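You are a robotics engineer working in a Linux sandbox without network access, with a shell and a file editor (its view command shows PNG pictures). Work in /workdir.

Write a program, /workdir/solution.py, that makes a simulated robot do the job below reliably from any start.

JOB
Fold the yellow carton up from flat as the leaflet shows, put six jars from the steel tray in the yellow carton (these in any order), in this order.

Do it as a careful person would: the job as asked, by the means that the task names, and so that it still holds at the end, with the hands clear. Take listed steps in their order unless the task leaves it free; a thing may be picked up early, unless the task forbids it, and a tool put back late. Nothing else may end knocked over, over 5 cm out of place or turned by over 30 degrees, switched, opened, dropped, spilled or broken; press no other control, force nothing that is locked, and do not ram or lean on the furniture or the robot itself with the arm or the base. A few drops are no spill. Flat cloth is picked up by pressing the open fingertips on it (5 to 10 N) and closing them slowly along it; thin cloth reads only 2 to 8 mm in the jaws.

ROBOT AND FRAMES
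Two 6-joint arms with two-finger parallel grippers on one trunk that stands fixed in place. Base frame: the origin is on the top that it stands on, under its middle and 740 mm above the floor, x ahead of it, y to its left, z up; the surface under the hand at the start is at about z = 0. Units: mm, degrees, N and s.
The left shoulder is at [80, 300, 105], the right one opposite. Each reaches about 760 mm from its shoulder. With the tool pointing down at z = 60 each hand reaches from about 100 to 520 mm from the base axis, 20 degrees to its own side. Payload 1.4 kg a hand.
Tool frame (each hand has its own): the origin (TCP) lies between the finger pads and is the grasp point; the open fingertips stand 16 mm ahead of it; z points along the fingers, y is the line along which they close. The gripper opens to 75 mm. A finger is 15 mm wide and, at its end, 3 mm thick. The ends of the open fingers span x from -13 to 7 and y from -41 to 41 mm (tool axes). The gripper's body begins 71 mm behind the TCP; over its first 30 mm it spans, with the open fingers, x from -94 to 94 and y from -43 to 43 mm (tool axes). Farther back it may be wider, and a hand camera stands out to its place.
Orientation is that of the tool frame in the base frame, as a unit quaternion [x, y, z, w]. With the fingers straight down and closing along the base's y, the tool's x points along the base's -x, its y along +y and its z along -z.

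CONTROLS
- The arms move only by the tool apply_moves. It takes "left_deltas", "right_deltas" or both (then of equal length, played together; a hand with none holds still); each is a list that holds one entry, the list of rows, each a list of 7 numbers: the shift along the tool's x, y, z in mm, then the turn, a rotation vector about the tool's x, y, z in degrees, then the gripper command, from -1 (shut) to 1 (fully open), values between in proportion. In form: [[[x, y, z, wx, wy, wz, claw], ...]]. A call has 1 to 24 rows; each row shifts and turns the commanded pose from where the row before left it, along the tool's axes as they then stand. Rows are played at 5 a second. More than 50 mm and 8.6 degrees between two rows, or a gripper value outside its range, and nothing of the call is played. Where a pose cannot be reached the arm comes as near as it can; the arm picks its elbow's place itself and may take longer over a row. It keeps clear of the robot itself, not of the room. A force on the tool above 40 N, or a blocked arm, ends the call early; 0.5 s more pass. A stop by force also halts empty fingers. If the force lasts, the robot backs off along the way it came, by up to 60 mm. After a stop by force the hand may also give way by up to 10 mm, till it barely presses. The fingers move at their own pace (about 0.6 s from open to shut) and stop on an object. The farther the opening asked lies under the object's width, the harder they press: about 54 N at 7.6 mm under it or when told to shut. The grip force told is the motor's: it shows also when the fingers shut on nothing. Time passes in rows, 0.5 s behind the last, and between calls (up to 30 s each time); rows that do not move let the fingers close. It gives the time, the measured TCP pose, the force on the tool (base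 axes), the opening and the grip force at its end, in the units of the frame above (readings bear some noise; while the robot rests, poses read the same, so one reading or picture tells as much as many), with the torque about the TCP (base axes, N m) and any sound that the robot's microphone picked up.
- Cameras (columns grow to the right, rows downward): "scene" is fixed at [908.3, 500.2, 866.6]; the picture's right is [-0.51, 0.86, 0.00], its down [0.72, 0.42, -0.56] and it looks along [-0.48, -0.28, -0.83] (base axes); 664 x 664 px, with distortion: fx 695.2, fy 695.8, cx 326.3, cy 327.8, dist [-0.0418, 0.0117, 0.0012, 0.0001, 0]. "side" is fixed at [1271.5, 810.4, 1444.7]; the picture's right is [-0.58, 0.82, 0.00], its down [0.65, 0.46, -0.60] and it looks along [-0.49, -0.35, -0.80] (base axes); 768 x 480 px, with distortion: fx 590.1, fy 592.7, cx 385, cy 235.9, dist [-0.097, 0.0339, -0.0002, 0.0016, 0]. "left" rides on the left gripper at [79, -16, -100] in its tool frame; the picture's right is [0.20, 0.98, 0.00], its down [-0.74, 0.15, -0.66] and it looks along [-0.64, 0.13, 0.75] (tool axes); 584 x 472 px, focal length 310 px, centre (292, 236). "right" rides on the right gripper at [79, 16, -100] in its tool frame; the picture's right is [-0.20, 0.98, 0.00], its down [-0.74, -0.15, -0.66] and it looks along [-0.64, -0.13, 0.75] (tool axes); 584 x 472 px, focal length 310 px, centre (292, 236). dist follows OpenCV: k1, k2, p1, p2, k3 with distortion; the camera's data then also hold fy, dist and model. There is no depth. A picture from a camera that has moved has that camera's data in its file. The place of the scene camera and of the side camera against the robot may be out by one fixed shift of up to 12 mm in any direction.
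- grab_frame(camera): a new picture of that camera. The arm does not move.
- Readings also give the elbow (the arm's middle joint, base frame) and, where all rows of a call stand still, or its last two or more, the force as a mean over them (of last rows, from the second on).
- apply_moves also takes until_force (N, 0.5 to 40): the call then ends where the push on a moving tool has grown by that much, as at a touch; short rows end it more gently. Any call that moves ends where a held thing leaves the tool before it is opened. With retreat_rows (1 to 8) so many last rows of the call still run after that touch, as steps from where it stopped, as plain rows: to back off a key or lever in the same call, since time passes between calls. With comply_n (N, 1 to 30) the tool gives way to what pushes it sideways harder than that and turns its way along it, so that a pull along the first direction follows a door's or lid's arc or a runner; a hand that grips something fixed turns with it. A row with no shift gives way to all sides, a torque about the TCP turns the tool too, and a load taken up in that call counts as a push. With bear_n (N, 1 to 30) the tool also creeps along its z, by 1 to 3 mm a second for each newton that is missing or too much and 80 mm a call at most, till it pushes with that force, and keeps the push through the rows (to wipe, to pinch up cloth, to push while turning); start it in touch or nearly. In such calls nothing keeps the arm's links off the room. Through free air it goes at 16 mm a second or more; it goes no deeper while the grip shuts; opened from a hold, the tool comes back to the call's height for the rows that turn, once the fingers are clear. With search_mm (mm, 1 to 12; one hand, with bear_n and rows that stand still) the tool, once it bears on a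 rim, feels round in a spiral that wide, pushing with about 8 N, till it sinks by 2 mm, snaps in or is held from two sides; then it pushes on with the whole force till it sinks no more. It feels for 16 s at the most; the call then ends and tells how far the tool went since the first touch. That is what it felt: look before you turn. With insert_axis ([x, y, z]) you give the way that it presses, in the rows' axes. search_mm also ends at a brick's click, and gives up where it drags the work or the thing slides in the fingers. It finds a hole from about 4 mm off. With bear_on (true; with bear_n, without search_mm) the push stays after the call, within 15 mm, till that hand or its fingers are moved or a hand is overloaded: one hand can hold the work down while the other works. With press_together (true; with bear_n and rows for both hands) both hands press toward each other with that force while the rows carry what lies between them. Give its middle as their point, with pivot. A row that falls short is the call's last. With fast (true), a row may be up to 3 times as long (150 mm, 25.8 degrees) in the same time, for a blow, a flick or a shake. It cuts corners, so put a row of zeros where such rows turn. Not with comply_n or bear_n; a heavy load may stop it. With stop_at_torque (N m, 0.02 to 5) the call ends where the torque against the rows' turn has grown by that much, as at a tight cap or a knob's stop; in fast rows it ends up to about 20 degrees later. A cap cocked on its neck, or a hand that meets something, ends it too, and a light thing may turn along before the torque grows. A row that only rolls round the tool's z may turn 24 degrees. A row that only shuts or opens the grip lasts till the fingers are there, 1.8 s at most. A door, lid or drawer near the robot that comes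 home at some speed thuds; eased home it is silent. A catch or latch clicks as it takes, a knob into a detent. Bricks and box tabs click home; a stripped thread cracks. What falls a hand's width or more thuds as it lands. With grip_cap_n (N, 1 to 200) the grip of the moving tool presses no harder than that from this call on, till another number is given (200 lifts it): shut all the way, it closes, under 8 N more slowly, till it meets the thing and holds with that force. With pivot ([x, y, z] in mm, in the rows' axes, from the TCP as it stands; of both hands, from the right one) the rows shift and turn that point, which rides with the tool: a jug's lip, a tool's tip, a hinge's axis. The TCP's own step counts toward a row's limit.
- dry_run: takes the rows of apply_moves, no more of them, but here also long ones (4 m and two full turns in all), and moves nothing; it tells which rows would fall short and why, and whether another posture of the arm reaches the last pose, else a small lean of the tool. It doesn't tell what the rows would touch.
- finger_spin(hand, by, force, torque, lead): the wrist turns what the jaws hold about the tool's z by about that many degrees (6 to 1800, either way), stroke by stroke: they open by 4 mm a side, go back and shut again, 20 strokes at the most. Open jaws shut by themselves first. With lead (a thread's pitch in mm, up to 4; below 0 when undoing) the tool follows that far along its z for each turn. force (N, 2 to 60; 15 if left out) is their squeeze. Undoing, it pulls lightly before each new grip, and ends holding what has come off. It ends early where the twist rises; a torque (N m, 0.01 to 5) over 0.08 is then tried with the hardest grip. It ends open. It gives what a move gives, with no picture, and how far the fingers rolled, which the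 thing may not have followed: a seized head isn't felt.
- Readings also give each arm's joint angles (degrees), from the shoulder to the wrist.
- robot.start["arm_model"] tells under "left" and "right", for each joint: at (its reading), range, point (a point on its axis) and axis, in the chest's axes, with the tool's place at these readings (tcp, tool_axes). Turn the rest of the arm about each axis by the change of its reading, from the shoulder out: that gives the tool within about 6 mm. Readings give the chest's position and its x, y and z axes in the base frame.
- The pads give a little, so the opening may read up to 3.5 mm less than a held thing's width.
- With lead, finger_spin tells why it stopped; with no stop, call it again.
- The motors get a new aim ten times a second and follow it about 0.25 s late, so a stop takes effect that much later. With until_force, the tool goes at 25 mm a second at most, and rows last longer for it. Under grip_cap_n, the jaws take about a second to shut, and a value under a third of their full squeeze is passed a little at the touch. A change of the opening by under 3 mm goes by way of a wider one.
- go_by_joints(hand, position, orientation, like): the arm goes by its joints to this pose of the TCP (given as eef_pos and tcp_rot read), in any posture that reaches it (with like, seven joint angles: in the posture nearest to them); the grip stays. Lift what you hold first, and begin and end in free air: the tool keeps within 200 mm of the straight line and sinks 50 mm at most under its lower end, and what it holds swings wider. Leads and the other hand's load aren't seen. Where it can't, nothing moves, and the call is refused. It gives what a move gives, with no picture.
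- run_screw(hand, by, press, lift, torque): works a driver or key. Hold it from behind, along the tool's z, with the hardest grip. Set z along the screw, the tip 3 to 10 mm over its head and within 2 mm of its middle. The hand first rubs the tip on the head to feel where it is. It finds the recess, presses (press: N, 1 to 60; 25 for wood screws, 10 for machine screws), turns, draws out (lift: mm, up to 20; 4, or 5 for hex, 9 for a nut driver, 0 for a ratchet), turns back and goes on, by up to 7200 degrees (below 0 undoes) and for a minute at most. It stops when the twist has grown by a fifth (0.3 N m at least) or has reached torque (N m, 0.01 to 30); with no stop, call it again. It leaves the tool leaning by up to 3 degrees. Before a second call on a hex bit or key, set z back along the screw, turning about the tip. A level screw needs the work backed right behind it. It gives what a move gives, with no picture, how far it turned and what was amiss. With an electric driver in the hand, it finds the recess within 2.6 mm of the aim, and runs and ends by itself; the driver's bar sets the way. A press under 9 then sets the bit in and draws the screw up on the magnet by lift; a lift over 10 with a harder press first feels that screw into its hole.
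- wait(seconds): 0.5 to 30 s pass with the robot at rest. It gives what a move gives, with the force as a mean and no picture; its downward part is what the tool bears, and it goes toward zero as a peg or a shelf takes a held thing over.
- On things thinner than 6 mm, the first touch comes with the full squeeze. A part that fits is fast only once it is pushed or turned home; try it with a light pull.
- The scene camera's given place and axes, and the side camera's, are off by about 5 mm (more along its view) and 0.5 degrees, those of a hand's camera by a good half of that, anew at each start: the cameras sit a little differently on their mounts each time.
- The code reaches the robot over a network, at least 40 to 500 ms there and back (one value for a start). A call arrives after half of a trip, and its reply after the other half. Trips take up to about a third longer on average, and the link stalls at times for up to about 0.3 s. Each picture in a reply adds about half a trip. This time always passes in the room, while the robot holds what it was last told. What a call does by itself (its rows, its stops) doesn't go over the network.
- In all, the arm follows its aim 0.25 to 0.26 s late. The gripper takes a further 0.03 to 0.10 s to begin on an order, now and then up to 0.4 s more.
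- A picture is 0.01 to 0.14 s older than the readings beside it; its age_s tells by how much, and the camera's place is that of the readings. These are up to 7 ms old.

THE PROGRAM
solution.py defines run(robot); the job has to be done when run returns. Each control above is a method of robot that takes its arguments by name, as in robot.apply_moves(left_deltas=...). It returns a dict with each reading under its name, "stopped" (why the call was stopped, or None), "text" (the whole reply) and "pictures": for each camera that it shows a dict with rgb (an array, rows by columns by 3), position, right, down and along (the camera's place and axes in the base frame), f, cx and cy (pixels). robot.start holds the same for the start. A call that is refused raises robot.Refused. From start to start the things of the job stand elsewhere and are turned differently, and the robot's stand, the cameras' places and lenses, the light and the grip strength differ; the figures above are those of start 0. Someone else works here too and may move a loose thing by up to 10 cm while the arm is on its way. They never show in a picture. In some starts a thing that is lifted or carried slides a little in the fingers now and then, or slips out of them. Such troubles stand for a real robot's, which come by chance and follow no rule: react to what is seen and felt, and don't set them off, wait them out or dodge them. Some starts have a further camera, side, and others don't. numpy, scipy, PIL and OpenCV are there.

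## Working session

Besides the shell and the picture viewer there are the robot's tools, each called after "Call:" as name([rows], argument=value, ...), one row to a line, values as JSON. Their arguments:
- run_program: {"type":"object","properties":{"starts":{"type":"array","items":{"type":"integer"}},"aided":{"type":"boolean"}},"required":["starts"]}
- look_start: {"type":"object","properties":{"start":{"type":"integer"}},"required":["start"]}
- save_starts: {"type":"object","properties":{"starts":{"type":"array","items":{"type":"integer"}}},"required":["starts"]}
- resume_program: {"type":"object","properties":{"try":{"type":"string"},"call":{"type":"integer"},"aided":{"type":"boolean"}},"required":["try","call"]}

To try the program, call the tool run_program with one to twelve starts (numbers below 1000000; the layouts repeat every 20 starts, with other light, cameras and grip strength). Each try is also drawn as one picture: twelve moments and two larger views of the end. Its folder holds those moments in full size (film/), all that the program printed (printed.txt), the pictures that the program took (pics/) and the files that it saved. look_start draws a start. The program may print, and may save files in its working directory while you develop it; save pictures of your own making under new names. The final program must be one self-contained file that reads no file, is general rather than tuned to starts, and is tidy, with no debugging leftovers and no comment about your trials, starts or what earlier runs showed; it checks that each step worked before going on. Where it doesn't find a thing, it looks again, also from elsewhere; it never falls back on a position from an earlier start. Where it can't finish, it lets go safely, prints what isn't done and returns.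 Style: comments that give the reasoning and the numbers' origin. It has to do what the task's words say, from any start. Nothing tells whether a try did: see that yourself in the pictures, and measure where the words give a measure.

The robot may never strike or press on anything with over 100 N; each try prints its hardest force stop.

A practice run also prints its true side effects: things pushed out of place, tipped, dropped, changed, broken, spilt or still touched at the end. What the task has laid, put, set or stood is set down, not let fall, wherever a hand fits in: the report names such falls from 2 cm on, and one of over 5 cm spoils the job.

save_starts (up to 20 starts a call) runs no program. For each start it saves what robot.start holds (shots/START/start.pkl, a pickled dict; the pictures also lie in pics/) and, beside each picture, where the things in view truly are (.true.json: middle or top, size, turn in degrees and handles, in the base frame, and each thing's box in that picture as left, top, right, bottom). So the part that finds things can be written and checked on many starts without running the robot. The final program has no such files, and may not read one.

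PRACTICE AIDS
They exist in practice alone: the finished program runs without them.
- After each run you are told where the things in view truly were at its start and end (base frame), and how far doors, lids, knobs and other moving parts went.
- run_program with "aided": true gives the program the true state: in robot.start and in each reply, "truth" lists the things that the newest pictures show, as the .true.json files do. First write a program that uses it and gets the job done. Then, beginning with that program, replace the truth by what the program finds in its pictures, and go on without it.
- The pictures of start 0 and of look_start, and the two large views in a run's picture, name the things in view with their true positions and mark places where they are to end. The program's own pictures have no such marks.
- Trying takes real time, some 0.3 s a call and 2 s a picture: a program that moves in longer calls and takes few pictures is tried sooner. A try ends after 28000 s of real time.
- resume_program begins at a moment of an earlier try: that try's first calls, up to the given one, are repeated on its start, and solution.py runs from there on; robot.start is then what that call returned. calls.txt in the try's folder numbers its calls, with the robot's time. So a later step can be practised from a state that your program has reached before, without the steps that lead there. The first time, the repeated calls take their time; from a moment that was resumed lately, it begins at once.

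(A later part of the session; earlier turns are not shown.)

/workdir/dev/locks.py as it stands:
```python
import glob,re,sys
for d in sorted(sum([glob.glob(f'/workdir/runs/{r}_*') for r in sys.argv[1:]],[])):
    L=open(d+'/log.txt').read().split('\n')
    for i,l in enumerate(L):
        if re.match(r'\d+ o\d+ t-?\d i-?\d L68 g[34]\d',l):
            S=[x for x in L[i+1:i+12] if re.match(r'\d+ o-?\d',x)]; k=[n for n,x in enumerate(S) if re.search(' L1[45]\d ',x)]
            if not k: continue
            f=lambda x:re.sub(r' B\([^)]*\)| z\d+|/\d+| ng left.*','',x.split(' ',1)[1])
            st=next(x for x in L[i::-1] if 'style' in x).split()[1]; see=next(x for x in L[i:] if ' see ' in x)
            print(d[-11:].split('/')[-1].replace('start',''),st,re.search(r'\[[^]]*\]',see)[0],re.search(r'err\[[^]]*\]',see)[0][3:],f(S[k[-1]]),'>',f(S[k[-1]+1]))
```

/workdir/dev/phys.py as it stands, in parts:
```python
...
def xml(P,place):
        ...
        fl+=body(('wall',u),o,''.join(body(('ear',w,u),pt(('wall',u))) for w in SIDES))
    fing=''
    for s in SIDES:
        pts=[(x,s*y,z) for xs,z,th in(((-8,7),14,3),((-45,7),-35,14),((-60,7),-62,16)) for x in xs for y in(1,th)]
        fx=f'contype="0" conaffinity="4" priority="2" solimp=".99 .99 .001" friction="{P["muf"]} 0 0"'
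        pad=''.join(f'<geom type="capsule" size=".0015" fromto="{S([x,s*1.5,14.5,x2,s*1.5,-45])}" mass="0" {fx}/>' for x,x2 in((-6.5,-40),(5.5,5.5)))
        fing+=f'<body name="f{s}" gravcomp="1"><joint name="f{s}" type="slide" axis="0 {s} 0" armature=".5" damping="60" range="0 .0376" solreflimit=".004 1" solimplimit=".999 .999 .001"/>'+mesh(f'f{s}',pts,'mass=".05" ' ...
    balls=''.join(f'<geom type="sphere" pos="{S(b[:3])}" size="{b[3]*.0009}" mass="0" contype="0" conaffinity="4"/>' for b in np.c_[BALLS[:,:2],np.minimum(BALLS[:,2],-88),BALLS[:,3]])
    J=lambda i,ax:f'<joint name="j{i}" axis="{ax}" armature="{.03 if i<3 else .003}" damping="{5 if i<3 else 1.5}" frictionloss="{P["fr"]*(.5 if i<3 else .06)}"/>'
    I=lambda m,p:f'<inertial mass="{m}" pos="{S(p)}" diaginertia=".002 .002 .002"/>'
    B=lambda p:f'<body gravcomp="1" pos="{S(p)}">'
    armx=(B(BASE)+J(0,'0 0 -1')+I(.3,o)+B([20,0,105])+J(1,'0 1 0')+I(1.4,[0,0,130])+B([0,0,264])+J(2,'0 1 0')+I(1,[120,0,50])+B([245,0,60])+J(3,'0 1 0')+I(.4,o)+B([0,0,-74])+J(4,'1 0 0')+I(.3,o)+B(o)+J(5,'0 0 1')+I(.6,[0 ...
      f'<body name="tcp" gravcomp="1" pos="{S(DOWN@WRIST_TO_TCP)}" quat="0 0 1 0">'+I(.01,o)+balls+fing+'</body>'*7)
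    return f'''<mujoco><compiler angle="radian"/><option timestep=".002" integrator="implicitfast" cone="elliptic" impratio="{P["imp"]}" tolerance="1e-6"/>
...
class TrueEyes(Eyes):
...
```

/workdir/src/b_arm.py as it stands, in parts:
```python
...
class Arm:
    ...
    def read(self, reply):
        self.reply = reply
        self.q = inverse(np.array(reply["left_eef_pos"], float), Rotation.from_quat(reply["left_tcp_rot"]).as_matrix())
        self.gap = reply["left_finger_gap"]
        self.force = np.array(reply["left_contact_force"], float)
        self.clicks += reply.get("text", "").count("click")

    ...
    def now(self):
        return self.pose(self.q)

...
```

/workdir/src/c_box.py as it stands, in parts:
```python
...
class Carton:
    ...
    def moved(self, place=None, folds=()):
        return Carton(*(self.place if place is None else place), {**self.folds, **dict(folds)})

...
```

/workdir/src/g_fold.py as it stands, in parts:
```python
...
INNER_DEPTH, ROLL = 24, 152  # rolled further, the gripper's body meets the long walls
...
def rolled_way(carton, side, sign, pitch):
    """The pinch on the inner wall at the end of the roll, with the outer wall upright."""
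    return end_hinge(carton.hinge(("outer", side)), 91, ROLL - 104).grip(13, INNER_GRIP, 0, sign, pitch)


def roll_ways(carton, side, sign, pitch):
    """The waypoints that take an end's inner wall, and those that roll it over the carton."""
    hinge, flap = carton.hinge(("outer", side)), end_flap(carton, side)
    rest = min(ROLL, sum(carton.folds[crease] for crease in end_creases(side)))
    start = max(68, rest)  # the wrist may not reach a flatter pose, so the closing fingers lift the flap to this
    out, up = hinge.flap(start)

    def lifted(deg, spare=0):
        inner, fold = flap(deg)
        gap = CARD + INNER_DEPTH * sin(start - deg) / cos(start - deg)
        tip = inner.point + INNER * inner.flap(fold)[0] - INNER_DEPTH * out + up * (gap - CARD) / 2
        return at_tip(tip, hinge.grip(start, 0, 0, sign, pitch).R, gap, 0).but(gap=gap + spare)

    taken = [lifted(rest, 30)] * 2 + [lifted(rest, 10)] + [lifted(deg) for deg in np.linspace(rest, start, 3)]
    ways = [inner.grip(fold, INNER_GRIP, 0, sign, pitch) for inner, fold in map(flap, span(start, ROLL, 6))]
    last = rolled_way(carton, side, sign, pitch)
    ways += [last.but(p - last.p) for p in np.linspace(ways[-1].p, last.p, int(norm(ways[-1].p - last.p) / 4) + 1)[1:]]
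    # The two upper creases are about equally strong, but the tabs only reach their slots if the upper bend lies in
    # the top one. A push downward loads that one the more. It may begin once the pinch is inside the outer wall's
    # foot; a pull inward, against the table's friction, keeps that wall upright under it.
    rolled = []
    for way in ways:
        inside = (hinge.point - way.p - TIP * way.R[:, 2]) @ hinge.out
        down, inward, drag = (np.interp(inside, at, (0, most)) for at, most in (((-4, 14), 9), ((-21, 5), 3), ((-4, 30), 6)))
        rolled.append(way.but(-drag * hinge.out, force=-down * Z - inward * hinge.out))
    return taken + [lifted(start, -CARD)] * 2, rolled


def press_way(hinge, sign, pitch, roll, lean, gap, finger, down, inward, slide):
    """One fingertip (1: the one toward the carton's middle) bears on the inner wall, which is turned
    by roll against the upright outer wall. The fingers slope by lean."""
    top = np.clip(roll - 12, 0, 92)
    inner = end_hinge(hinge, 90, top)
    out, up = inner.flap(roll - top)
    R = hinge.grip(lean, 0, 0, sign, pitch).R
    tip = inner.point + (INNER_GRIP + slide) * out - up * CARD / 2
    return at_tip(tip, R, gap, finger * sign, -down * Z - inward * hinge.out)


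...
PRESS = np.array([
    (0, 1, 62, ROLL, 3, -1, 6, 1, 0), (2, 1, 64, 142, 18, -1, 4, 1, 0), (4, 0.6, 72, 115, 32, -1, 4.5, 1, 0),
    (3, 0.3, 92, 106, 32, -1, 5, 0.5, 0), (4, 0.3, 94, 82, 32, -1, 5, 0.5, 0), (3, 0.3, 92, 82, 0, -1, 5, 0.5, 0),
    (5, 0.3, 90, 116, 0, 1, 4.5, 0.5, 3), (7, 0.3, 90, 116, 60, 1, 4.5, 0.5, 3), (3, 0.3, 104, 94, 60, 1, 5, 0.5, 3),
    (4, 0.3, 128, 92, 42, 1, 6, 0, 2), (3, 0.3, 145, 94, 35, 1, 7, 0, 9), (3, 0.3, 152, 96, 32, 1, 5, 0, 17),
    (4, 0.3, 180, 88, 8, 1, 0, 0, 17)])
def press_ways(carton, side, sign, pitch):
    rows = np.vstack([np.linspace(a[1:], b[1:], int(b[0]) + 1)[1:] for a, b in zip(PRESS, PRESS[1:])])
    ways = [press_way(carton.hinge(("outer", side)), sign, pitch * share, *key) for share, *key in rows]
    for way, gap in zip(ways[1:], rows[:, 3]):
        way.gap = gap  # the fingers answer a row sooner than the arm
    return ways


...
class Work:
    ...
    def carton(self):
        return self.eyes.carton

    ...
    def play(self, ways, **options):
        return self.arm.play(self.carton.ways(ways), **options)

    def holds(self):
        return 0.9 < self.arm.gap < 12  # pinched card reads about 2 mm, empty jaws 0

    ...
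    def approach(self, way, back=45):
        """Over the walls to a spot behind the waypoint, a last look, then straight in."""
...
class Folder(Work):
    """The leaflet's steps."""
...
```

```bash
cd /workdir && cat dev/lock.py
```

```text
# Monte Carlo of one lock attempt: lock.py N [verbose seed]; experiments in dev/x.py
import sys,time; exec(open('/workdir/dev/phys.py').read())
if os.environ.get('X'): exec(open(os.environ['X']).read())
END0=eval(os.environ.get('END','(49,0,0)')); NOISE=float(os.environ.get('NOISE',1))
def trial(seed,verbose=0):
    rng=np.random.default_rng(seed); P=params(rng); u=rng.uniform; P['strict']=int(os.environ.get('STRICT',0))
    f={k:{'wall':u(77,81),'ear':u(80,85),'outer':u(44,51)}.get(k[0],0) for k in CREASES}; f.update(zip(end_creases(1),END0))
    if seed%2: f.update({k:85 for k in CREASES[:2]})
    sim=Sim(P,Carton(u(335,400),u(215,230),u(86,94),f),[-20,5,80,70,90,0]); arm=Arm(sim); arm.shift=NOISE*rng.normal(size=3)*[1.5,1.5,1.5]
    eyes=TrueEyes(arm,sim,rng,NOISE); F=Folder(arm,eyes); F.bring=lambda rate:rate(F.carton.place[None])[1][0]; L=[]
    sim.spy=lambda s:L.append(s.section(1)); am=sim.apply_moves; C=[]
    def g(**k): o=am(**k); C.append(sim.section(1)+o['text']+(' '+contacts(sim))*bool(os.environ.get('CON'))); return o
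    sim.apply_moves=g; n=0
    try:
        while n<int(os.environ.get('TRIES',1)) and not sim.clicked: n+=1; F.lock_end(('inner',1))
    except Trouble as e: C.append(str(e))
    if verbose: print({k:round(v,2) for k,v in P.items()},arm.shift.round(1)); print('\n'.join(L[int(os.environ.get("A",15)):int(os.environ.get("B",999)):verbose-1] if verbose>1 else C))
    return seed,bool(sim.clicked),round(sim.hard),n,C
if __name__=='__main__':
    if len(sys.argv)>2: trial(int(sys.argv[1]),int(sys.argv[2]))
    else:
        import multiprocessing as mp; t=time.time(); R=mp.Pool(2).map(trial,eval('np.r_['+sys.argv[1]+']'),1); bad=[r[0] for r in R if not r[1]]
        print(f'ok {len(R)-len(bad)}/{len(R)} bad',*bad[:25],'force',np.percentile([r[2] for r in R],[50,90,100]),'tries',np.bincount([r[3] for r in R]),f'{time.time()-t:.0f}s')
        for r in [r for r in R if not r[1]][:int(os.environ.get('BAD',6))]: print(r[0],' | '.join(' '.join([c.split()[j] for j in(1,2,3,5,8)]).replace('B(','') for c in r[4][1:7] if c[0].isdigit()))
        for k in eval(os.environ.get('SHOW','()')): print(k,' | '.join(' '.join([r[4][k].split()[j] for j in(1,2,3,5,8)]).replace('B(','')+'!'*(not r[1]) for r in R[:20] if len(r[4])>k))
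```

```bash
cd /workdir && cat > /tmp/x1.py <<'P'
# deeper pinch than planned
BIAS=float(os.environ.get('BIAS',0)); _look=TrueEyes.look
def look(e,*a,**k):
    _look(e,*a,**k); e.carton.place[1]-=BIAS
TrueEyes.look=look
if 'G' in os.environ: PRESS[2:5,4]=float(os.environ['G']); PRESS[1,4]=float(os.environ['G'])*.56
P
for b in 0 -6 6; do BIAS=$b X=/tmp/x1.py NOISE=1 BAD=3 SHOW='(2,3)' python3 dev/lock.py 0:20 | cut -c1-330; done
```

```text
ok 20/20 bad force [12. 14. 16.] tries [ 0 20] 35s
2 o90 t52 i9 g3 r28 | o90 t52 i9 g3 r27 | o91 t56 i5 g3 r30 | o88 t56 i8 g3 r25 | o90 t52 i9 g3 r29 | o90 t56 i6 g3 r31 | o86 t58 i8 g3 r27 | o91 t59 i2 g3 r27 | o91 t56 i6 g3 r29 | o90 t54 i8 g3 r31 | o86 t56 i10 g3 r29 | o91 t58 i4 g3 r27 | o92 t53 i7 g3 r28 | o90 t56 i6 g3 r26 | o91 t51 i10 g3 r27 | o90 t54 i8 g3 r28 | o86 t5
3 o89 t84 i12 g-0 r29 | o90 t84 i10 g-0 r27 | o88 t90 i12 g-0 r30 | o89 t91 i10 g-0 r25 | o89 t83 i10 g-0 r29 | o90 t88 i10 g-0 r30 | o89 t88 i9 g-0 r27 | o87 t93 i11 g-0 r40 | o90 t91 i10 g-0 r35 | o89 t86 i10 g-0 r31 | o88 t84 i12 g-0 r29 | o86 t94 i13 g-0 r37 | o88 t90 i11 g-0 r38 | o90 t90 i9 g-0 r28 | o90 t84 i11 g-0 r27 | 
ok 20/20 bad force [14.  16.1 18. ] tries [ 0 20] 36s
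2 o91 t52 i9 g3 r32 | o90 t53 i8 g3 r31 | o81 t66 i5 g3 r34 | o90 t55 i7 g3 r30 | o90 t54 i9 g3 r32 | o82 t64 i6 g3 r35 | o88 t57 i7 g3 r32 | o80 t70 i2 g3 r32 | o77 t71 i5 g3 r34 | o82 t63 i8 g3 r34 | o83 t60 i9 g3 r34 | o90 t58 i5 g3 r31 | o82 t64 i7 g3 r33 | o90 t57 i6 g3 r30 | o91 t52 i9 g3 r32 | o89 t54 i8 g3 r32 | o89 t54 
3 o89 t75 i22 g-0 r33 | o90 t84 i10 g-0 r32 | o88 t90 i12 g-0 r34 | o89 t90 i11 g-0 r30 | o89 t83 i10 g-0 r32 | o89 t89 i11 g-0 r35 | o88 t89 i10 g-0 r32 | o88 t90 i15 g-0 r33 | o86 t86 i24 g-0 r34 | o88 t87 i10 g-0 r34 | o87 t76 i24 g-0 r33 | o87 t91 i15 g-0 r41 | o88 t90 i10 g-0 r33 | o90 t90 i10 g-0 r33 | o90 t81 i14 g-0 r32 
ok 20/20 bad force [12.  12.1 13. ] tries [ 0 20] 35s
2 o85 t56 i10 g3 r24 | o82 t59 i9 g3 r21 | o89 t57 i6 g3 r25 | o84 t59 i8 g3 r21 | o85 t57 i9 g3 r25 | o90 t55 i7 g3 r26 | o79 t65 i8 g3 r23 | o89 t59 i4 g3 r23 | o93 t53 i6 g3 r24 | o87 t56 i8 g3 r26 | o82 t59 i10 g3 r25 | o88 t59 i4 g3 r22 | o91 t53 i8 g3 r24 | o86 t59 i7 g3 r21 | o87 t54 i10 g3 r23 | o87 t55 i9 g3 r23 | o83 t
3 o89 t84 i11 g-0 r24 | o88 t87 i9 g-0 r20 | o89 t91 i10 g-0 r26 | o89 t91 i9 g-0 r21 | o89 t84 i9 g-0 r25 | o90 t88 i10 g-0 r26 | o86 t91 i9 g-0 r22 | o89 t93 i11 g-0 r31 | o90 t92 i10 g-0 r31 | o88 t87 i10 g-0 r26 | o87 t85 i11 g-0 r25 | o88 t95 i11 g-0 r30 | o89 t91 i10 g-0 r31 | o90 t91 i9 g-0 r20 | o90 t83 i10 g-0 r23 | o90
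```

```bash
cd /workdir && cat >> /tmp/x1.py <<'P'
_params=params
def params(rng):
    P=_params(rng); P.update(eval(os.environ.get('PP','{}'),dict(u=rng.uniform))); return P
P
for pp in "dict(My=u(.8,1),top=u(1,1.1))" "dict(My=u(.6,.8),top=u(1.2,1.4))" "dict(My=u(.6,.8),top=u(1.1,1.2),fr=u(1.5,2.5),hard=u(.1,.3))"; do PP=$pp BIAS=3 X=/tmp/x1.py NOISE=1 BAD=3 SHOW='(2,3)' python3 dev/lock.py 0:20 | cut -c1-330; done
```

```text
ok 20/20 bad force [12.  13.2 15. ] tries [ 0 20] 26s
2 o86 t56 i10 g3 r24 | o88 t53 i10 g3 r26 | o87 t55 i9 g3 r21 | o82 t58 i10 g3 r23 | o87 t54 i11 g3 r26 | o90 t52 i10 g3 r27 | o82 t59 i11 g3 r29 | o90 t53 i9 g3 r26 | o92 t51 i9 g3 r28 | o90 t51 i11 g3 r26 | o83 t57 i11 g3 r26 | o88 t55 i9 g3 r24 | o88 t54 i10 g3 r24 | o90 t52 i9 g3 r27 | o86 t55 i10 g3 r24 | o87 t54 i10 g3 r29
3 o89 t85 i10 g-0 r23 | o90 t80 i9 g-0 r25 | o90 t88 i9 g-0 r21 | o86 t84 i9 g-0 r23 | o90 t81 i10 g-0 r25 | o90 t83 i10 g-0 r25 | o86 t82 i10 g-0 r27 | o90 t84 i10 g-0 r26 | o90 t84 i10 g-0 r28 | o90 t84 i10 g-0 r25 | o86 t83 i11 g-0 r24 | o90 t87 i9 g-0 r24 | o90 t85 i9 g-0 r23 | o90 t82 i10 g-0 r27 | o89 t83 i10 g-0 r23 | o89
ok 2/20 bad 0 1 2 3 4 5 6 7 8 9 10 12 13 14 16 17 18 19 force [28.  32.8 44. ] tries [ 0 20] 49s
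0 o62 t2 i3 g3 r24 | o91 t12 i49 g3 r23 | o90 t9 i99 g-0 r26 | o89 t10 i109 g60 r28 | o90 t46 i125 g15 r44 | o90 t56 i124 g9 r44
1 o63 t2 i3 g3 r26 | o90 t16 i46 g3 r26 | o90 t13 i85 g-0 r25 | o90 t15 i100 g60 r27 | o90 t34 i133 g16 r42 | o90 t54 i125 g9 r40
2 o62 t3 i3 g3 r22 | o91 t12 i49 g3 r22 | o90 t10 i99 g-0 r26 | o90 t12 i109 g60 r32 | o90 t47 i124 g15 r46 | o90 t56 i123 g9 r46
2 o91 t12 i49 g3 r23! | o90 t16 i46 g3 r26! | o91 t12 i49 g3 r22! | o87 t10 i54 g3 r23! | o91 t10 i51 g3 r26! | o91 t12 i50 g3 r27! | o88 t10 i54 g3 r29! | o91 t51 i11 g3 r26! | o92 t49 i11 g3 r27! | o90 t11 i51 g3 r26! | o89 t10 i53 g3 r25! | o90 t51 i10 g3 r24 | o91 t49 i11 g3 r24! | o91 t12 i49 g3 r27! | o90 t12 i50 g3 r24! |
3 o90 t9 i99 g-0 r26! | o90 t13 i85 g-0 r25! | o90 t10 i99 g-0 r26! | o89 t8 i96 g-0 r24! | o91 t9 i91 g-0 r27! | o90 t9 i97 g-0 r27! | o90 t9 i92 g-0 r28! | o90 t47 i54 g-0 r27! | o89 t42 i64 g-0 r38! | o90 t9 i99 g-0 r27! | o90 t9 i93 g-0 r26! | o90 t84 i13 g-0 r24 | o91 t45 i57 g-0 r25! | o90 t9 i94 g-0 r29! | o90 t10 i94 g-0
ok 18/20 bad 10 16 force [13.  15.8 81. ] tries [ 0 20] 42s
10 o56 t6 i7 g3 r36 | o83 t57 i12 g3 r36 | o87 t50 i50 g-0 r36 | o88 t54 i57 g60 r36 | o89 t58 i111 g15 r33 | o90 t59 i121 g9 r33
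16 o58 t4 i6 g3 r32 | o88 t50 i13 g3 r32 | o88 t43 i56 g-0 r32 | o87 t48 i65 g60 r36 | o89 t60 i110 g15 r35 | o90 t58 i121 g9 r35
2 o83 t57 i11 g3 r27 | o90 t51 i10 g3 r27 | o84 t56 i12 g3 r30 | o84 t55 i12 g3 r33 | o86 t51 i14 g3 r29 | o90 t50 i12 g3 r28 | o88 t52 i12 g3 r31 | o91 t51 i10 g3 r27 | o91 t50 i10 g3 r25 | o90 t50 i11 g3 r30 | o83 t57 i12 g3 r36! | o86 t55 i10 g3 r30 | o91 t50 i11 g3 r27 | o91 t52 i10 g3 r27 | o87 t54 i11 g3 r30 | o90 t51 i10 
3 o88 t53 i49 g-0 r27 | o90 t81 i12 g-0 r27 | o89 t53 i48 g-0 r30 | o87 t48 i49 g-0 r33 | o89 t45 i52 g-0 r29 | o90 t54 i49 g-0 r30 | o89 t46 i55 g-0 r31 | o90 t62 i38 g-0 r28 | o90 t63 i37 g-0 r26 | o89 t45 i56 g-0 r31 | o87 t50 i50 g-0 r36! | o89 t64 i34 g-0 r30 | o89 t69 i32 g-0 r31 | o90 t59 i43 g-0 r29 | o90 t58 i39 g-0 r29
```

```bash
cd /workdir && sed -i 's/damping="{5 if i<3 else 1.5}"/damping="{P.get("d1",5) if i<3 else P.get("d2",1.5)}"/' dev/phys.py && for pp in "dict(My=u(.7,.9),top=u(1.05,1.15),d2=2.5,mut=u(.3,.5))" "dict(My=u(.7,.9),top=u(1.05,1.15),d2=1.5,mut=u(.2,.35))" "dict(My=u(.7,.9),top=u(1.05,1.15),d2=.5,mut=u(.3,.5))"; do PP=$pp BIAS=3 X=/tmp/x1.py NOISE=1 BAD=3 SHOW='(2,3)' python3 dev/lock.py 0:20 | cut -c1-330; done
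```

```text
ok 0/20 bad 0 1 2 3 4 5 6 7 8 9 10 11 12 13 14 15 16 17 18 19 force [16. 20. 22.] tries [ 0 20] 42s
0 o61 t3 i4 g3 r25 | o74 t68 i10 g3 r24 | o40 t101 i20 g-0 r50 | o48 t57 i4 g60 r5 | o67 t41 i-2 g16 r-30 | o88 t6 i-3 g6 r-34
1 o61 t3 i3 g3 r24 | o69 t71 i10 g3 r24 | o23 t88 i13 g3 r37 | o48 t50 i0 g60 r-5 | o19 t65 i5 g14 r-9 | o22 t68 i0 g6 r-8
2 o61 t3 i3 g3 r22 | o72 t69 i10 g3 r21 | o30 t81 i11 g3 r27 | o48 t49 i0 g60 r-7 | o28 t64 i4 g14 r-10 | o27 t64 i-1 g5 r-8
2 o74 t68 i10 g3 r24! | o69 t71 i10 g3 r24! | o72 t69 i10 g3 r21! | o68 t73 i10 g3 r26! | o70 t70 i11 g3 r28! | o75 t66 i11 g3 r24! | o73 t67 i11 g3 r30! | o74 t68 i10 g3 r26! | o73 t68 i10 g3 r23! | o72 t67 i12 g3 r26! | o68 t66 i17 g3 r28! | o68 t74 i9 g3 r24! | o69 t73 i10 g3 r26! | o69 t72 i10 g3 r25! | o73 t67 i11 g3 r27! |
3 o40 t101 i20 g-0 r50! | o23 t88 i13 g3 r37! | o30 t81 i11 g3 r27! | o24 t90 i16 g3 r41! | o36 t92 i15 g3 r46! | o30 t86 i21 g3 r41! | o61 t94 i17 g-0 r50! | o55 t92 i23 g-0 r50! | o28 t91 i15 g3 r39! | o29 t84 i20 g3 r43! | o30 t74 i27 g3 r42! | o27 t96 i13 g3 r42! | o24 t96 i13 g3 r44! | o47 t101 i16 g-0 r50! | o31 t87 i17 g3
ok 17/20 bad 10 17 18 force [13.5 18.  27. ] tries [ 0 20] 53s
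10 o61 t3 i3 g3 r29 | o81 t14 i56 g3 r28 | o86 t12 i87 g-0 r28 | o89 t13 i96 g60 r28 | o90 t50 i118 g15 r34 | o90 t56 i123 g9 r33
17 o61 t3 i4 g3 r23 | o78 t60 i13 g3 r23 | o48 t93 i25 g-0 r50 | o23 t47 i6 g60 r20 | o47 t49 i6 g16 r-19 | o77 t15 i-6 g5 r-24
18 o60 t4 i4 g3 r29 | o79 t13 i60 g3 r29 | o82 t11 i97 g-0 r29 | o86 t12 i105 g60 r29 | o90 t44 i125 g15 r40 | o90 t56 i124 g9 r39
2 o82 t60 i10 g3 r25 | o82 t60 i10 g3 r24 | o80 t61 i10 g3 r21 | o84 t58 i10 g3 r26 | o83 t58 i11 g3 r28 | o85 t56 i11 g3 r24 | o84 t56 i11 g3 r30 | o83 t59 i10 g3 r26 | o84 t57 i10 g3 r23 | o82 t58 i11 g3 r26 | o81 t14 i56 g3 r28! | o80 t63 i9 g3 r24 | o82 t60 i10 g3 r27 | o83 t59 i10 g3 r26 | o82 t59 i11 g3 r28 | o80 t62 i10 g
3 o87 t90 i11 g-0 r24 | o86 t89 i10 g-0 r24 | o86 t87 i10 g-0 r20 | o87 t87 i10 g-0 r25 | o88 t85 i12 g-0 r27 | o88 t85 i10 g-0 r23 | o87 t80 i12 g-0 r30 | o87 t87 i11 g-0 r26 | o88 t91 i11 g-0 r23 | o89 t82 i11 g-0 r24 | o86 t12 i87 g-0 r28! | o87 t91 i10 g-0 r23 | o86 t91 i10 g-0 r26 | o87 t90 i10 g-0 r25 | o86 t83 i11 g-0 r27
ok 20/20 bad force [11.  14.1 16. ] tries [ 0 20] 47s
2 o91 t52 i9 g3 r25 | o90 t52 i10 g3 r24 | o91 t51 i10 g3 r21 | o90 t52 i10 g3 r26 | o91 t51 i10 g3 r28 | o90 t52 i10 g3 r24 | o92 t50 i10 g3 r30 | o90 t53 i9 g3 r27 | o92 t51 i9 g3 r22 | o90 t51 i11 g3 r26 | o91 t49 i12 g3 r28 | o90 t54 i8 g3 r24 | o92 t52 i9 g3 r27 | o90 t53 i9 g3 r25 | o91 t50 i10 g3 r28 | o90 t53 i9 g3 r29 |
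3 o90 t84 i13 g-0 r25 | o90 t82 i10 g-0 r24 | o90 t81 i10 g-0 r21 | o90 t80 i12 g-0 r26 | o90 t78 i16 g-0 r28 | o90 t80 i11 g-0 r24 | o91 t71 i16 g-0 r30 | o90 t81 i12 g-0 r26 | o90 t87 i10 g-0 r23 | o90 t76 i13 g-0 r24 | o90 t70 i15 g-0 r27 | o90 t85 i10 g-0 r23 | o90 t83 i12 g-0 r27 | o90 t83 i11 g-0 r25 | o91 t76 i11 g-0 r27 
```

```bash
cd /workdir && cat > /tmp/x2.py <<'P'
exec(open('/tmp/x1.py').read())
PRESS=np.array([(0, 1, 62, ROLL, 3, -1, 6, 1, 0)]+eval(os.environ['ROWS'])+[tuple(r) for r in PRESS[6:]])
RS=float(os.environ.get('RS',6))
import inspect
_src=open('/workdir/src/g_fold.py').read(); exec(_src[_src.index('def roll_ways'):_src.index('def press_way(')].replace('ROLL, 6)','ROLL, RS)'))
def roll_end(self, side, style):
        arm = self.arm
        taken, rolled = roll_ways(self.carton, side, *style)
        there = arm.play(self.approach(taken[0], 30) + self.carton.ways(taken[1:]), insist=True)
        if not (there and self.holds() and self.play(rolled, insist=True) and self.holds()):
            return False
        planned, = self.carton.ways([rolled_way(self.carton, side, *style)])
        self.eyes.carton = self.carton.moved(self.carton.place + (arm.now.p - planned.p) * [1, 1, 0])
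        ways = press_ways(self.carton, side, *style); n=int(PRESS[:-6,0].sum()); m=int(PRESS[:4,0].sum())
        return all(self.play(part, insist=True) for part in (ways[:m], ways[m:n], ways[n:n+10], ways[n+10:]))
Folder.roll_end=roll_end
P
export PP="dict(My=u(.6,.95),top=u(1.,1.12),d2=u(1.5,2.3),mut=u(.35,.6))"
t() { ROWS=$1 RS=$2 BIAS=3 X=/tmp/x2.py NOISE=1.3 BAD=3 SHOW='(3,4)' python3 dev/lock.py 0:24 | cut -c1-260; }
t "[(2, 1, 64, 142, 18, -1, 4, 1, 0), (4, 0.6, 72, 115, 32, -1, 4.5, 1, 0),(3, 0.3, 92, 106, 32, -1, 5, 0.5, 0), (4, 0.3, 94, 82, 32, -1, 5, 0.5, 0), (3, 0.3, 92, 82, 0, -1, 5, 0.5, 0)]" 3
t "[(5, 1, 64, 142, 18, -1, 5.5, 1, 0), (9, 0.6, 72, 115, 35, -1, 5.5, 1, 0),(4, 0.3, 92, 106, 35, -1, 5.5, 0.5, 0), (7, 0.3, 94, 78, 35, -1, 5.5, 0.5, 0), (4, 0.3, 92, 78, 0, -1, 5, 0.5, 0)]" 3
```

```text
ok 22/24 bad 3 5 force [12.  13.7 18. ] tries [ 0 24] 54s
3 o62 t3 i3 g3 r29 | o86 t42 i11 g3 r29 | o83 t57 i10 g3 r29 | o83 t77 i12 g32 r57 | o71 t95 i13 g-0 r50 | o48 t53 i1 g60 r11
5 o61 t3 i4 g3 r22 | o90 t38 i11 g3 r21 | o90 t51 i10 g3 r21 | o86 t75 i11 g32 r46 | o30 t83 i23 g3 r37 | o43 t47 i6 g60 r-8
3 o90 t52 i9 g3 r25 | o88 t53 i10 g3 r23 | o91 t51 i9 g3 r27 | o83 t57 i10 g3 r29! | o88 t51 i11 g3 r26 | o90 t51 i10 g3 r21! | o85 t55 i11 g3 r28 | o90 t52 i9 g3 r23 | o90 t52 i9 g3 r22 | o90 t51 i10 g3 r27 | o87 t53 i11 g3 r31 | o85 t58 i8 g3 r27 | o88 t54 i
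4 o91 t75 i12 g32 r54 | o87 t77 i11 g32 r52 | o91 t77 i11 g32 r55 | o83 t77 i12 g32 r57! | o89 t70 i12 g32 r54 | o86 t75 i11 g32 r46! | o85 t76 i12 g32 r57 | o90 t81 i11 g32 r53 | o90 t80 i11 g32 r52 | o90 t74 i12 g32 r55 | o86 t73 i13 g32 r59 | o87 t81 i10 g3
ok 23/24 bad 5 force [12. 13. 18.] tries [ 0 24] 47s
5 o61 t3 i4 g3 r22 | o90 t38 i11 g3 r21 | o90 t51 i10 g3 r21 | o89 t71 i10 g35 r47 | o28 t87 i23 g3 r41 | o41 t49 i5 g60 r-7
3 o90 t52 i9 g3 r25 | o88 t53 i10 g3 r23 | o91 t51 i9 g3 r27 | o83 t57 i10 g3 r29 | o88 t51 i11 g3 r26 | o90 t51 i10 g3 r21! | o85 t55 i11 g3 r28 | o90 t52 i9 g3 r23 | o90 t52 i9 g3 r22 | o90 t51 i10 g3 r27 | o87 t53 i11 g3 r31 | o85 t58 i8 g3 r27 | o88 t54 i9
4 o91 t77 i12 g35 r57 | o89 t78 i11 g35 r55 | o90 t77 i11 g35 r57 | o85 t77 i11 g35 r60 | o90 t69 i12 g35 r55 | o89 t71 i10 g35 r47! | o86 t78 i12 g35 r60 | o90 t82 i11 g35 r56 | o90 t83 i11 g35 r55 | o90 t75 i12 g35 r58 | o88 t73 i13 g35 r61 | o87 t81 i10 g35
```

```bash
cd /workdir && export PP="dict(My=u(.6,.95),top=u(1.,1.12),d2=u(1.5,2.3),mut=u(.35,.6))"; ROWS="[(2, 1, 64, 142, 18, -1, 4, 1, 0), (4, 0.6, 72, 115, 32, -1, 4.5, 1, 0),(3, 0.3, 92, 106, 32, -1, 5, 0.5, 0), (4, 0.3, 94, 82, 32, -1, 5, 0.5, 0), (3, 0.3, 92, 82, 0, -1, 5, 0.5, 0)]" RS=3 BIAS=3 X=/tmp/x2.py NOISE=1.3 A=72 B=104 python3 dev/lock.py 5 2 | cut -c1-200
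```

```text
{'muf': 1.33, 'mut': 0.45, 'muc': 0.45, 'rho': 162.86, 'fr': 0.65, 'k': 0.98, 'My': 0.94, 'hard': 0.0, 'net': 0.07, 'gd': 0.15, 'grip': 1.0, 'imp': 4.87, 'top': 1.11, 'd2': 2.18, 'strict': 0} [2.8 1.1
13.4 o84 t78 i10 L105 g32 A(r17 n2) B(r47 n-10) Ax18 z61 F[-0,8] in20
13.6 o77 t81 i10 L101 g33 A(r17 n2) B(r48 n-11) Ax11 z62 F[1,9] in20
13.8 o72 t82 i10 L96 g33 A(r17 n2) B(r48 n-11) Ax6 z62 F[1,10] in20
14.0 o66 t83 i9 L91 g33 A(r17 n2) B(r48 n-11) Ax0 z62 F[2,11] in20
14.2 o63 t86 i6 L90 g30 A(r20 n2) B(r47 n-10) Ax-1 z63 F[3,11] in20
14.4 o49 t89 i8 L89 g19 A(r29 n1) B(r45 n-9) Ax-7 z64 F[8,16] in26
14.6 o16 t84 i9 L89 g7 A(r37 n1) B(r39 n-5) Ax-39 z59 F[6,4] in63 T1
14.8 o35 t72 i9 L115 g3 A(r37 n1) B(r37 n-1) Ax-28 z73 F[-1,1] in102 T27
15.0 o43 t76 i11 L130 g3 A(r37 n1) B(r37 n-1) Ax-13 z73 F[-1,3] in113 T38
15.2 o25 t79 i12 L116 g3 A(r37 n1) B(r37 n-1) Ax-32 z64 F[-0,5] in110 T19
15.4 o26 t83 i13 L122 g3 A(r37 n1) B(r37 n-1) Ax-28 z63 F[-1,5] in110 T19
15.6 o38 t88 i16 L142 g3 A(r37 n1) B(r37 n-1) Ax-11 z64 F[-2,3] in112 T33
15.8 o36 t84 i23 L142 g3 A(r37 n1) B(r37 n-1) Ax-12 z62 F[-4,2] in111 T31
15.9 o31 t83 i23 L138 g3 A(r37 n1) B(r37 n-1) Ax-17 z61 F[-4,3] in109 T26
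16.0 o30 t83 i23 L136 g3 A(r37 n1) B(r37 n-1) Ax-18 z61 F[-4,3] in109 T25
16.2 o31 t83 i23 L137 g3 A(r37 n1) B(r37 n-1) Ax-18 z61 F[-3,3] in108 T25
16.4 o35 t83 i23 L141 g3 A(r37 n2) B(r37 n-1) Ax-13 z63 F[-3,2] in108 T29
16.6 o34 t60 i11 L138 g16 A(r39 n9) B(r30 n-5) Ax-42 z78 F[0,2] in111 T23
16.8 o28 t42 i4 L122 g25 A(r39 n15) B(r21 n-1) Ax-75 z67 F[0,-0] in117 T7
17.0 o25 t42 i4 L115 g33 A(r40 n23) B(r17 n-1) Ax-86 z61 F[0,-0] in117 T1
17.2 o33 t44 i5 L121 g42 A(r40 n32) B(r13 n-1) Ax-83 z72 F[0,-0] in114 T7
17.4 o30 t44 i6 L114 g50 A(r37 n41) B(r9 n-1) Ax-95 z64 F[-1,1] in110
17.6 o38 t46 i6 L113 g59 A(r26 n53) B(r2 n-1) Ax-96 z67 F[-1,2] in103
17.8 o40 t46 i6 L110 g60 A(r18 n56) B(r-0 n-1) Ax-97 z63 F[0,-0] in93
18.0 o38 t46 i6 L105 g60 A(r13 n57) B(r-2 n-1) Ax-99 z55 F[-0,1] in86
18.2 o34 t46 i6 L99 g60 A(r10 n57) B(r-3 n-1) Ax-103 z45 F[0,-0] in86
18.4 o41 t47 i6 L95 g60 A(r-6 n57) B(r-7 n-3) Ax-98 z41 F[0,-0] in85
18.5 o42 t47 i6 L95 g60 A(r-9 n56) B(r-8 n-4) Ax-96 z41 F[0,-0] in85
18.5 o43 t47 i6 L94 g60 A(r-10 n55) B(r-8 n-5) Ax-95 z41 F[0,-0] in85
18.7 o44 t47 i6 L94 g60 A(r-13 n54) B(r-9 n-6) Ax-94 z40 F[0,1] in85
18.9 o43 t47 i6 L93 g56 A(r-13 n49) B(r-10 n-7) Ax-89 z38 F[0,-0] in84
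19.1 o42 t47 i6 L93 g51 A(r-13 n43) B(r-11 n-8) Ax-84 z35 F[0,-0] in82
```

```bash
cd /workdir && export PP="dict(My=u(.6,.95),top=u(1.,1.12),d2=u(.5,2.2),mut=u(.35,.6))"
t() { ROWS=$1 RS=$2 BIAS=$3 X=/tmp/x2.py NOISE=1.3 BAD=3 SHOW='(4,5)' python3 dev/lock.py 0:24 | cut -c1-260; }
t "[(2, 1, 64, 142, 18, -1, 4, 1, 0), (4, 0.6, 72, 115, 32, -1, 4.5, 1, 0),(3, 0.3, 92, 106, 32, -1, 5, 0.5, 0), (4, 0.3, 94, 82, 32, -1, 5, 0.5, 0), (3, 0.3, 92, 82, 0, -1, 5, 0.5, 0)]" 3 8
R="[(4, 1, 64, 142, 22, -1, 5, 1, 0), (8, 0.6, 72, 115, 46, -1, 5.5, 1, 0),(4, 0.3, 92, 106, 46, -1, 6, 0.5, 0), (7, 0.3, 94, 78, 46, -1, 6, 0.5, 0), (5, 0.3, 92, 78, 0, -1, 5.5, 0.5, 0)]"
t "$R" 3 8; t "$R" 3 0;  t "$R" 3 -6
```

```text
ok 18/24 bad 3 5 8 10 12 16 force [12.  17.1 21. ] tries [ 0 24] 55s
3 o62 t3 i3 g3 r26 | o86 t40 i11 g3 r26 | o84 t56 i10 g3 r26 | o84 t74 i11 g32 r54 | o68 t96 i13 g-0 r50 | o48 t53 i1 g60 r11
5 o61 t3 i3 g3 r18 | o89 t37 i11 g3 r18 | o88 t53 i10 g3 r18 | o82 t54 i10 g32 r33 | o51 t57 i5 g3 r-3 | o44 t33 i0 g60 r-10
8 o62 t3 i3 g3 r20 | o88 t40 i10 g3 r19 | o86 t56 i9 g3 r19 | o86 t79 i10 g32 r47 | o18 t82 i12 g3 r29 | o43 t46 i-0 g60 r-6
4 o91 t75 i12 g32 r52 | o88 t74 i10 g32 r49 | o87 t77 i11 g32 r51 | o84 t74 i11 g32 r54! | o87 t67 i12 g32 r51 | o82 t54 i10 g32 r33! | o84 t74 i12 g32 r52 | o90 t79 i11 g32 r50 | o86 t79 i10 g32 r47! | o89 t71 i12 g32 r50 | o84 t72 i13 g32 r55! | o84 t81 i10 
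5 o90 t81 i10 g-0 r22 | o90 t82 i9 g-0 r21 | o90 t83 i9 g-0 r22 | o68 t96 i13 g-0 r50! | o89 t76 i11 g-0 r23 | o51 t57 i5 g3 r-3! | o85 t85 i10 g-0 r25 | o90 t85 i9 g-0 r21 | o18 t82 i12 g3 r29! | o88 t83 i10 g-0 r22 | o71 t88 i20 g-0 r50! | o86 t86 i9 g-0 r23
ok 23/24 bad 5 force [12.  13.7 45. ] tries [ 0 24] 68s
5 o61 t3 i3 g3 r18 | o89 t37 i11 g3 r18 | o88 t53 i10 g3 r18 | o84 t52 i9 g46 r39 | o40 t22 i-1 g46 r37 | o44 t23 i-0 g60 r33
4 o91 t78 i12 g46 r65 | o90 t75 i10 g46 r62 | o89 t79 i11 g46 r63 | o85 t76 i11 g46 r67 | o90 t66 i11 g46 r61 | o84 t52 i9 g46 r39! | o84 t77 i12 g46 r66 | o90 t82 i11 g46 r64 | o89 t83 i10 g46 r61 | o90 t72 i12 g46 r63 | o85 t74 i13 g46 r68 | o85 t84 i10 g46 
5 o90 t82 i10 g-0 r22 | o90 t82 i9 g-0 r20 | o90 t84 i9 g-0 r21 | o83 t84 i10 g-0 r25 | o90 t75 i10 g-0 r21 | o40 t22 i-1 g46 r37! | o84 t86 i10 g-0 r24 | o90 t87 i9 g-0 r21 | o90 t87 i9 g-0 r17 | o88 t84 i11 g-0 r22 | o84 t82 i12 g-0 r26 | o85 t87 i9 g-0 r23 
ok 24/24 bad force [12.  15.7 20. ] tries [ 0 24] 54s
4 o91 t79 i13 g46 r72 | o90 t80 i11 g46 r69 | o90 t81 i11 g46 r72 | o88 t77 i12 g46 r73 | o90 t73 i12 g46 r70 | o90 t82 i11 g46 r64 | o90 t78 i12 g46 r73 | o90 t85 i11 g46 r70 | o90 t84 i12 g46 r69 | o90 t78 i13 g46 r72 | o89 t72 i17 g46 r75 | o90 t81 i11 g46 
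5 o90 t81 i11 g-0 r28 | o90 t85 i10 g-0 r25 | o90 t85 i10 g-0 r29 | o82 t85 i11 g-0 r30 | o90 t78 i10 g-0 r28 | o88 t91 i10 g-0 r21 | o85 t86 i11 g-0 r29 | o90 t87 i10 g-0 r26 | o90 t88 i10 g-0 r25 | o87 t85 i11 g-0 r29 | o84 t75 i23 g-0 r32 | o86 t87 i10 g-0 
ok 23/24 bad 18 force [12.5 14.  27. ] tries [ 0 24] 49s
18 o55 t6 i7 g3 r35 | o85 t13 i43 g3 r35 | o85 t13 i55 g3 r35 | o88 t13 i90 g46 r80 | o89 t11 i89 g-0 r35 | o90 t13 i96 g60 r35
4 o91 t79 i15 g46 r76 | o90 t82 i11 g46 r74 | o90 t83 i12 g46 r77 | o90 t77 i12 g46 r78 | o90 t75 i13 g46 r75 | o90 t86 i11 g46 r71 | o87 t82 i13 g46 r76 | o90 t85 i12 g46 r74 | o90 t85 i12 g46 r74 | o90 t79 i13 g46 r75 | o83 t69 i28 g46 r79 | o90 t81 i11 g46 
5 o90 t79 i13 g-0 r32 | o89 t85 i10 g-0 r30 | o90 t85 i10 g-0 r33 | o82 t85 i11 g-0 r34 | o90 t77 i11 g-0 r32 | o88 t92 i11 g-0 r27 | o85 t86 i11 g-0 r32 | o90 t87 i10 g-0 r30 | o90 t88 i11 g-0 r30 | o87 t85 i12 g-0 r31 | o83 t66 i36 g-0 r35 | o85 t88 i10 g-0 
```

```bash
cd /workdir && export PP="dict(My=u(.5,.95),top=u(1.,1.12),d2=u(.5,2.),mut=u(.35,.7))"
t() { ROWS=$1 RS=$2 BIAS=$3 X=/tmp/x2.py NOISE=1.3 BAD=3 SHOW='(5,)' python3 dev/lock.py 0:24 | cut -c1-260; }
R="[(4, 1, 66, 146, 22, -1, 7, 1, 0), (8, 0.6, 78, 118, 46, -1, 7, 1, 0),(4, 0.3, 92, 106, 46, -1, 6.5, 0.5, 0), (7, 0.3, 94, 78, 46, -1, 6, 0.5, 0), (5, 0.3, 92, 78, 0, -1, 5.5, 0.5, 0)]"
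t "$R" 4 9; t "$R" 4 2;  t "$R" 4 -4; STRICT=1 t "$R" 4 2
```

```text
ok 23/24 bad 5 force [11.5 15.7 43. ] tries [ 0 24] 37s
5 o61 t3 i3 g3 r18 | o87 t54 i10 g3 r17 | o81 t53 i9 g46 r36 | o44 t24 i-0 g46 r31 | o48 t25 i-0 g60 r27 | o48 t25 i-0 g60 r85
5 o90 t94 i12 g60 r25 | o90 t94 i10 g60 r20 | o90 t97 i11 g60 r22 | o83 t93 i10 g60 r25 | o90 t86 i12 g60 r21 | o48 t25 i-0 g60 r27! | o90 t91 i11 g60 r23 | o90 t99 i11 g60 r22 | o90 t104 i11 g60 r19 | o90 t91 i11 g60 r22 | o85 t86 i19 g60 r26 | o86 t96 i10 g6
ok 24/24 bad force [11.5 13.7 15. ] tries [ 0 24] 44s
5 o88 t91 i15 g60 r30 | o90 t93 i11 g60 r24 | o90 t95 i11 g60 r31 | o82 t93 i11 g60 r29 | o90 t86 i12 g60 r27 | o90 t96 i13 g60 r21 | o89 t91 i11 g60 r29 | o90 t96 i12 g60 r27 | o90 t101 i12 g60 r25 | o89 t90 i13 g60 r29 | o85 t75 i32 g60 r32 | o86 t94 i12 g60
ok 24/24 bad force [12.  13.7 15. ] tries [ 0 24] 41s
5 o87 t88 i17 g60 r34 | o90 t91 i11 g60 r29 | o89 t95 i12 g60 r35 | o82 t93 i12 g60 r33 | o90 t85 i13 g60 r31 | o89 t93 i20 g60 r27 | o89 t90 i12 g60 r32 | o90 t95 i12 g60 r31 | o90 t98 i12 g60 r29 | o89 t87 i17 g60 r32 | o85 t63 i46 g60 r35 | o85 t93 i13 g60 
ok 21/24 bad 1 4 10 force [12. 14. 37.] tries [ 0 24] 43s
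1 o62 t3 i3 g3 r24 | o90 t51 i10 g3 r24 | o90 t86 i11 g46 r69 | o90 t84 i9 g-0 r24 | o90 t93 i11 g60 r24 | o88 t85 i85 g16 r34
4 o62 t3 i3 g3 r27 | o91 t50 i11 g3 r27 | o90 t81 i12 g46 r71 | o90 t79 i10 g-0 r27 | o90 t86 i12 g60 r27 | o88 t87 i82 g16 r31
10 o59 t4 i5 g3 r33 | o86 t54 i11 g3 r32 | o87 t79 i20 g46 r77 | o85 t76 i22 g-0 r32 | o85 t75 i32 g60 r32 | o88 t83 i88 g15 r31
5 o88 t91 i15 g60 r30 | o90 t93 i11 g60 r24! | o90 t95 i11 g60 r31 | o82 t93 i11 g60 r29 | o90 t86 i12 g60 r27! | o90 t96 i13 g60 r21 | o89 t91 i11 g60 r29 | o90 t96 i12 g60 r27 | o90 t101 i12 g60 r25 | o89 t90 i13 g60 r29 | o85 t75 i32 g60 r32! | o86 t94 i12 
```

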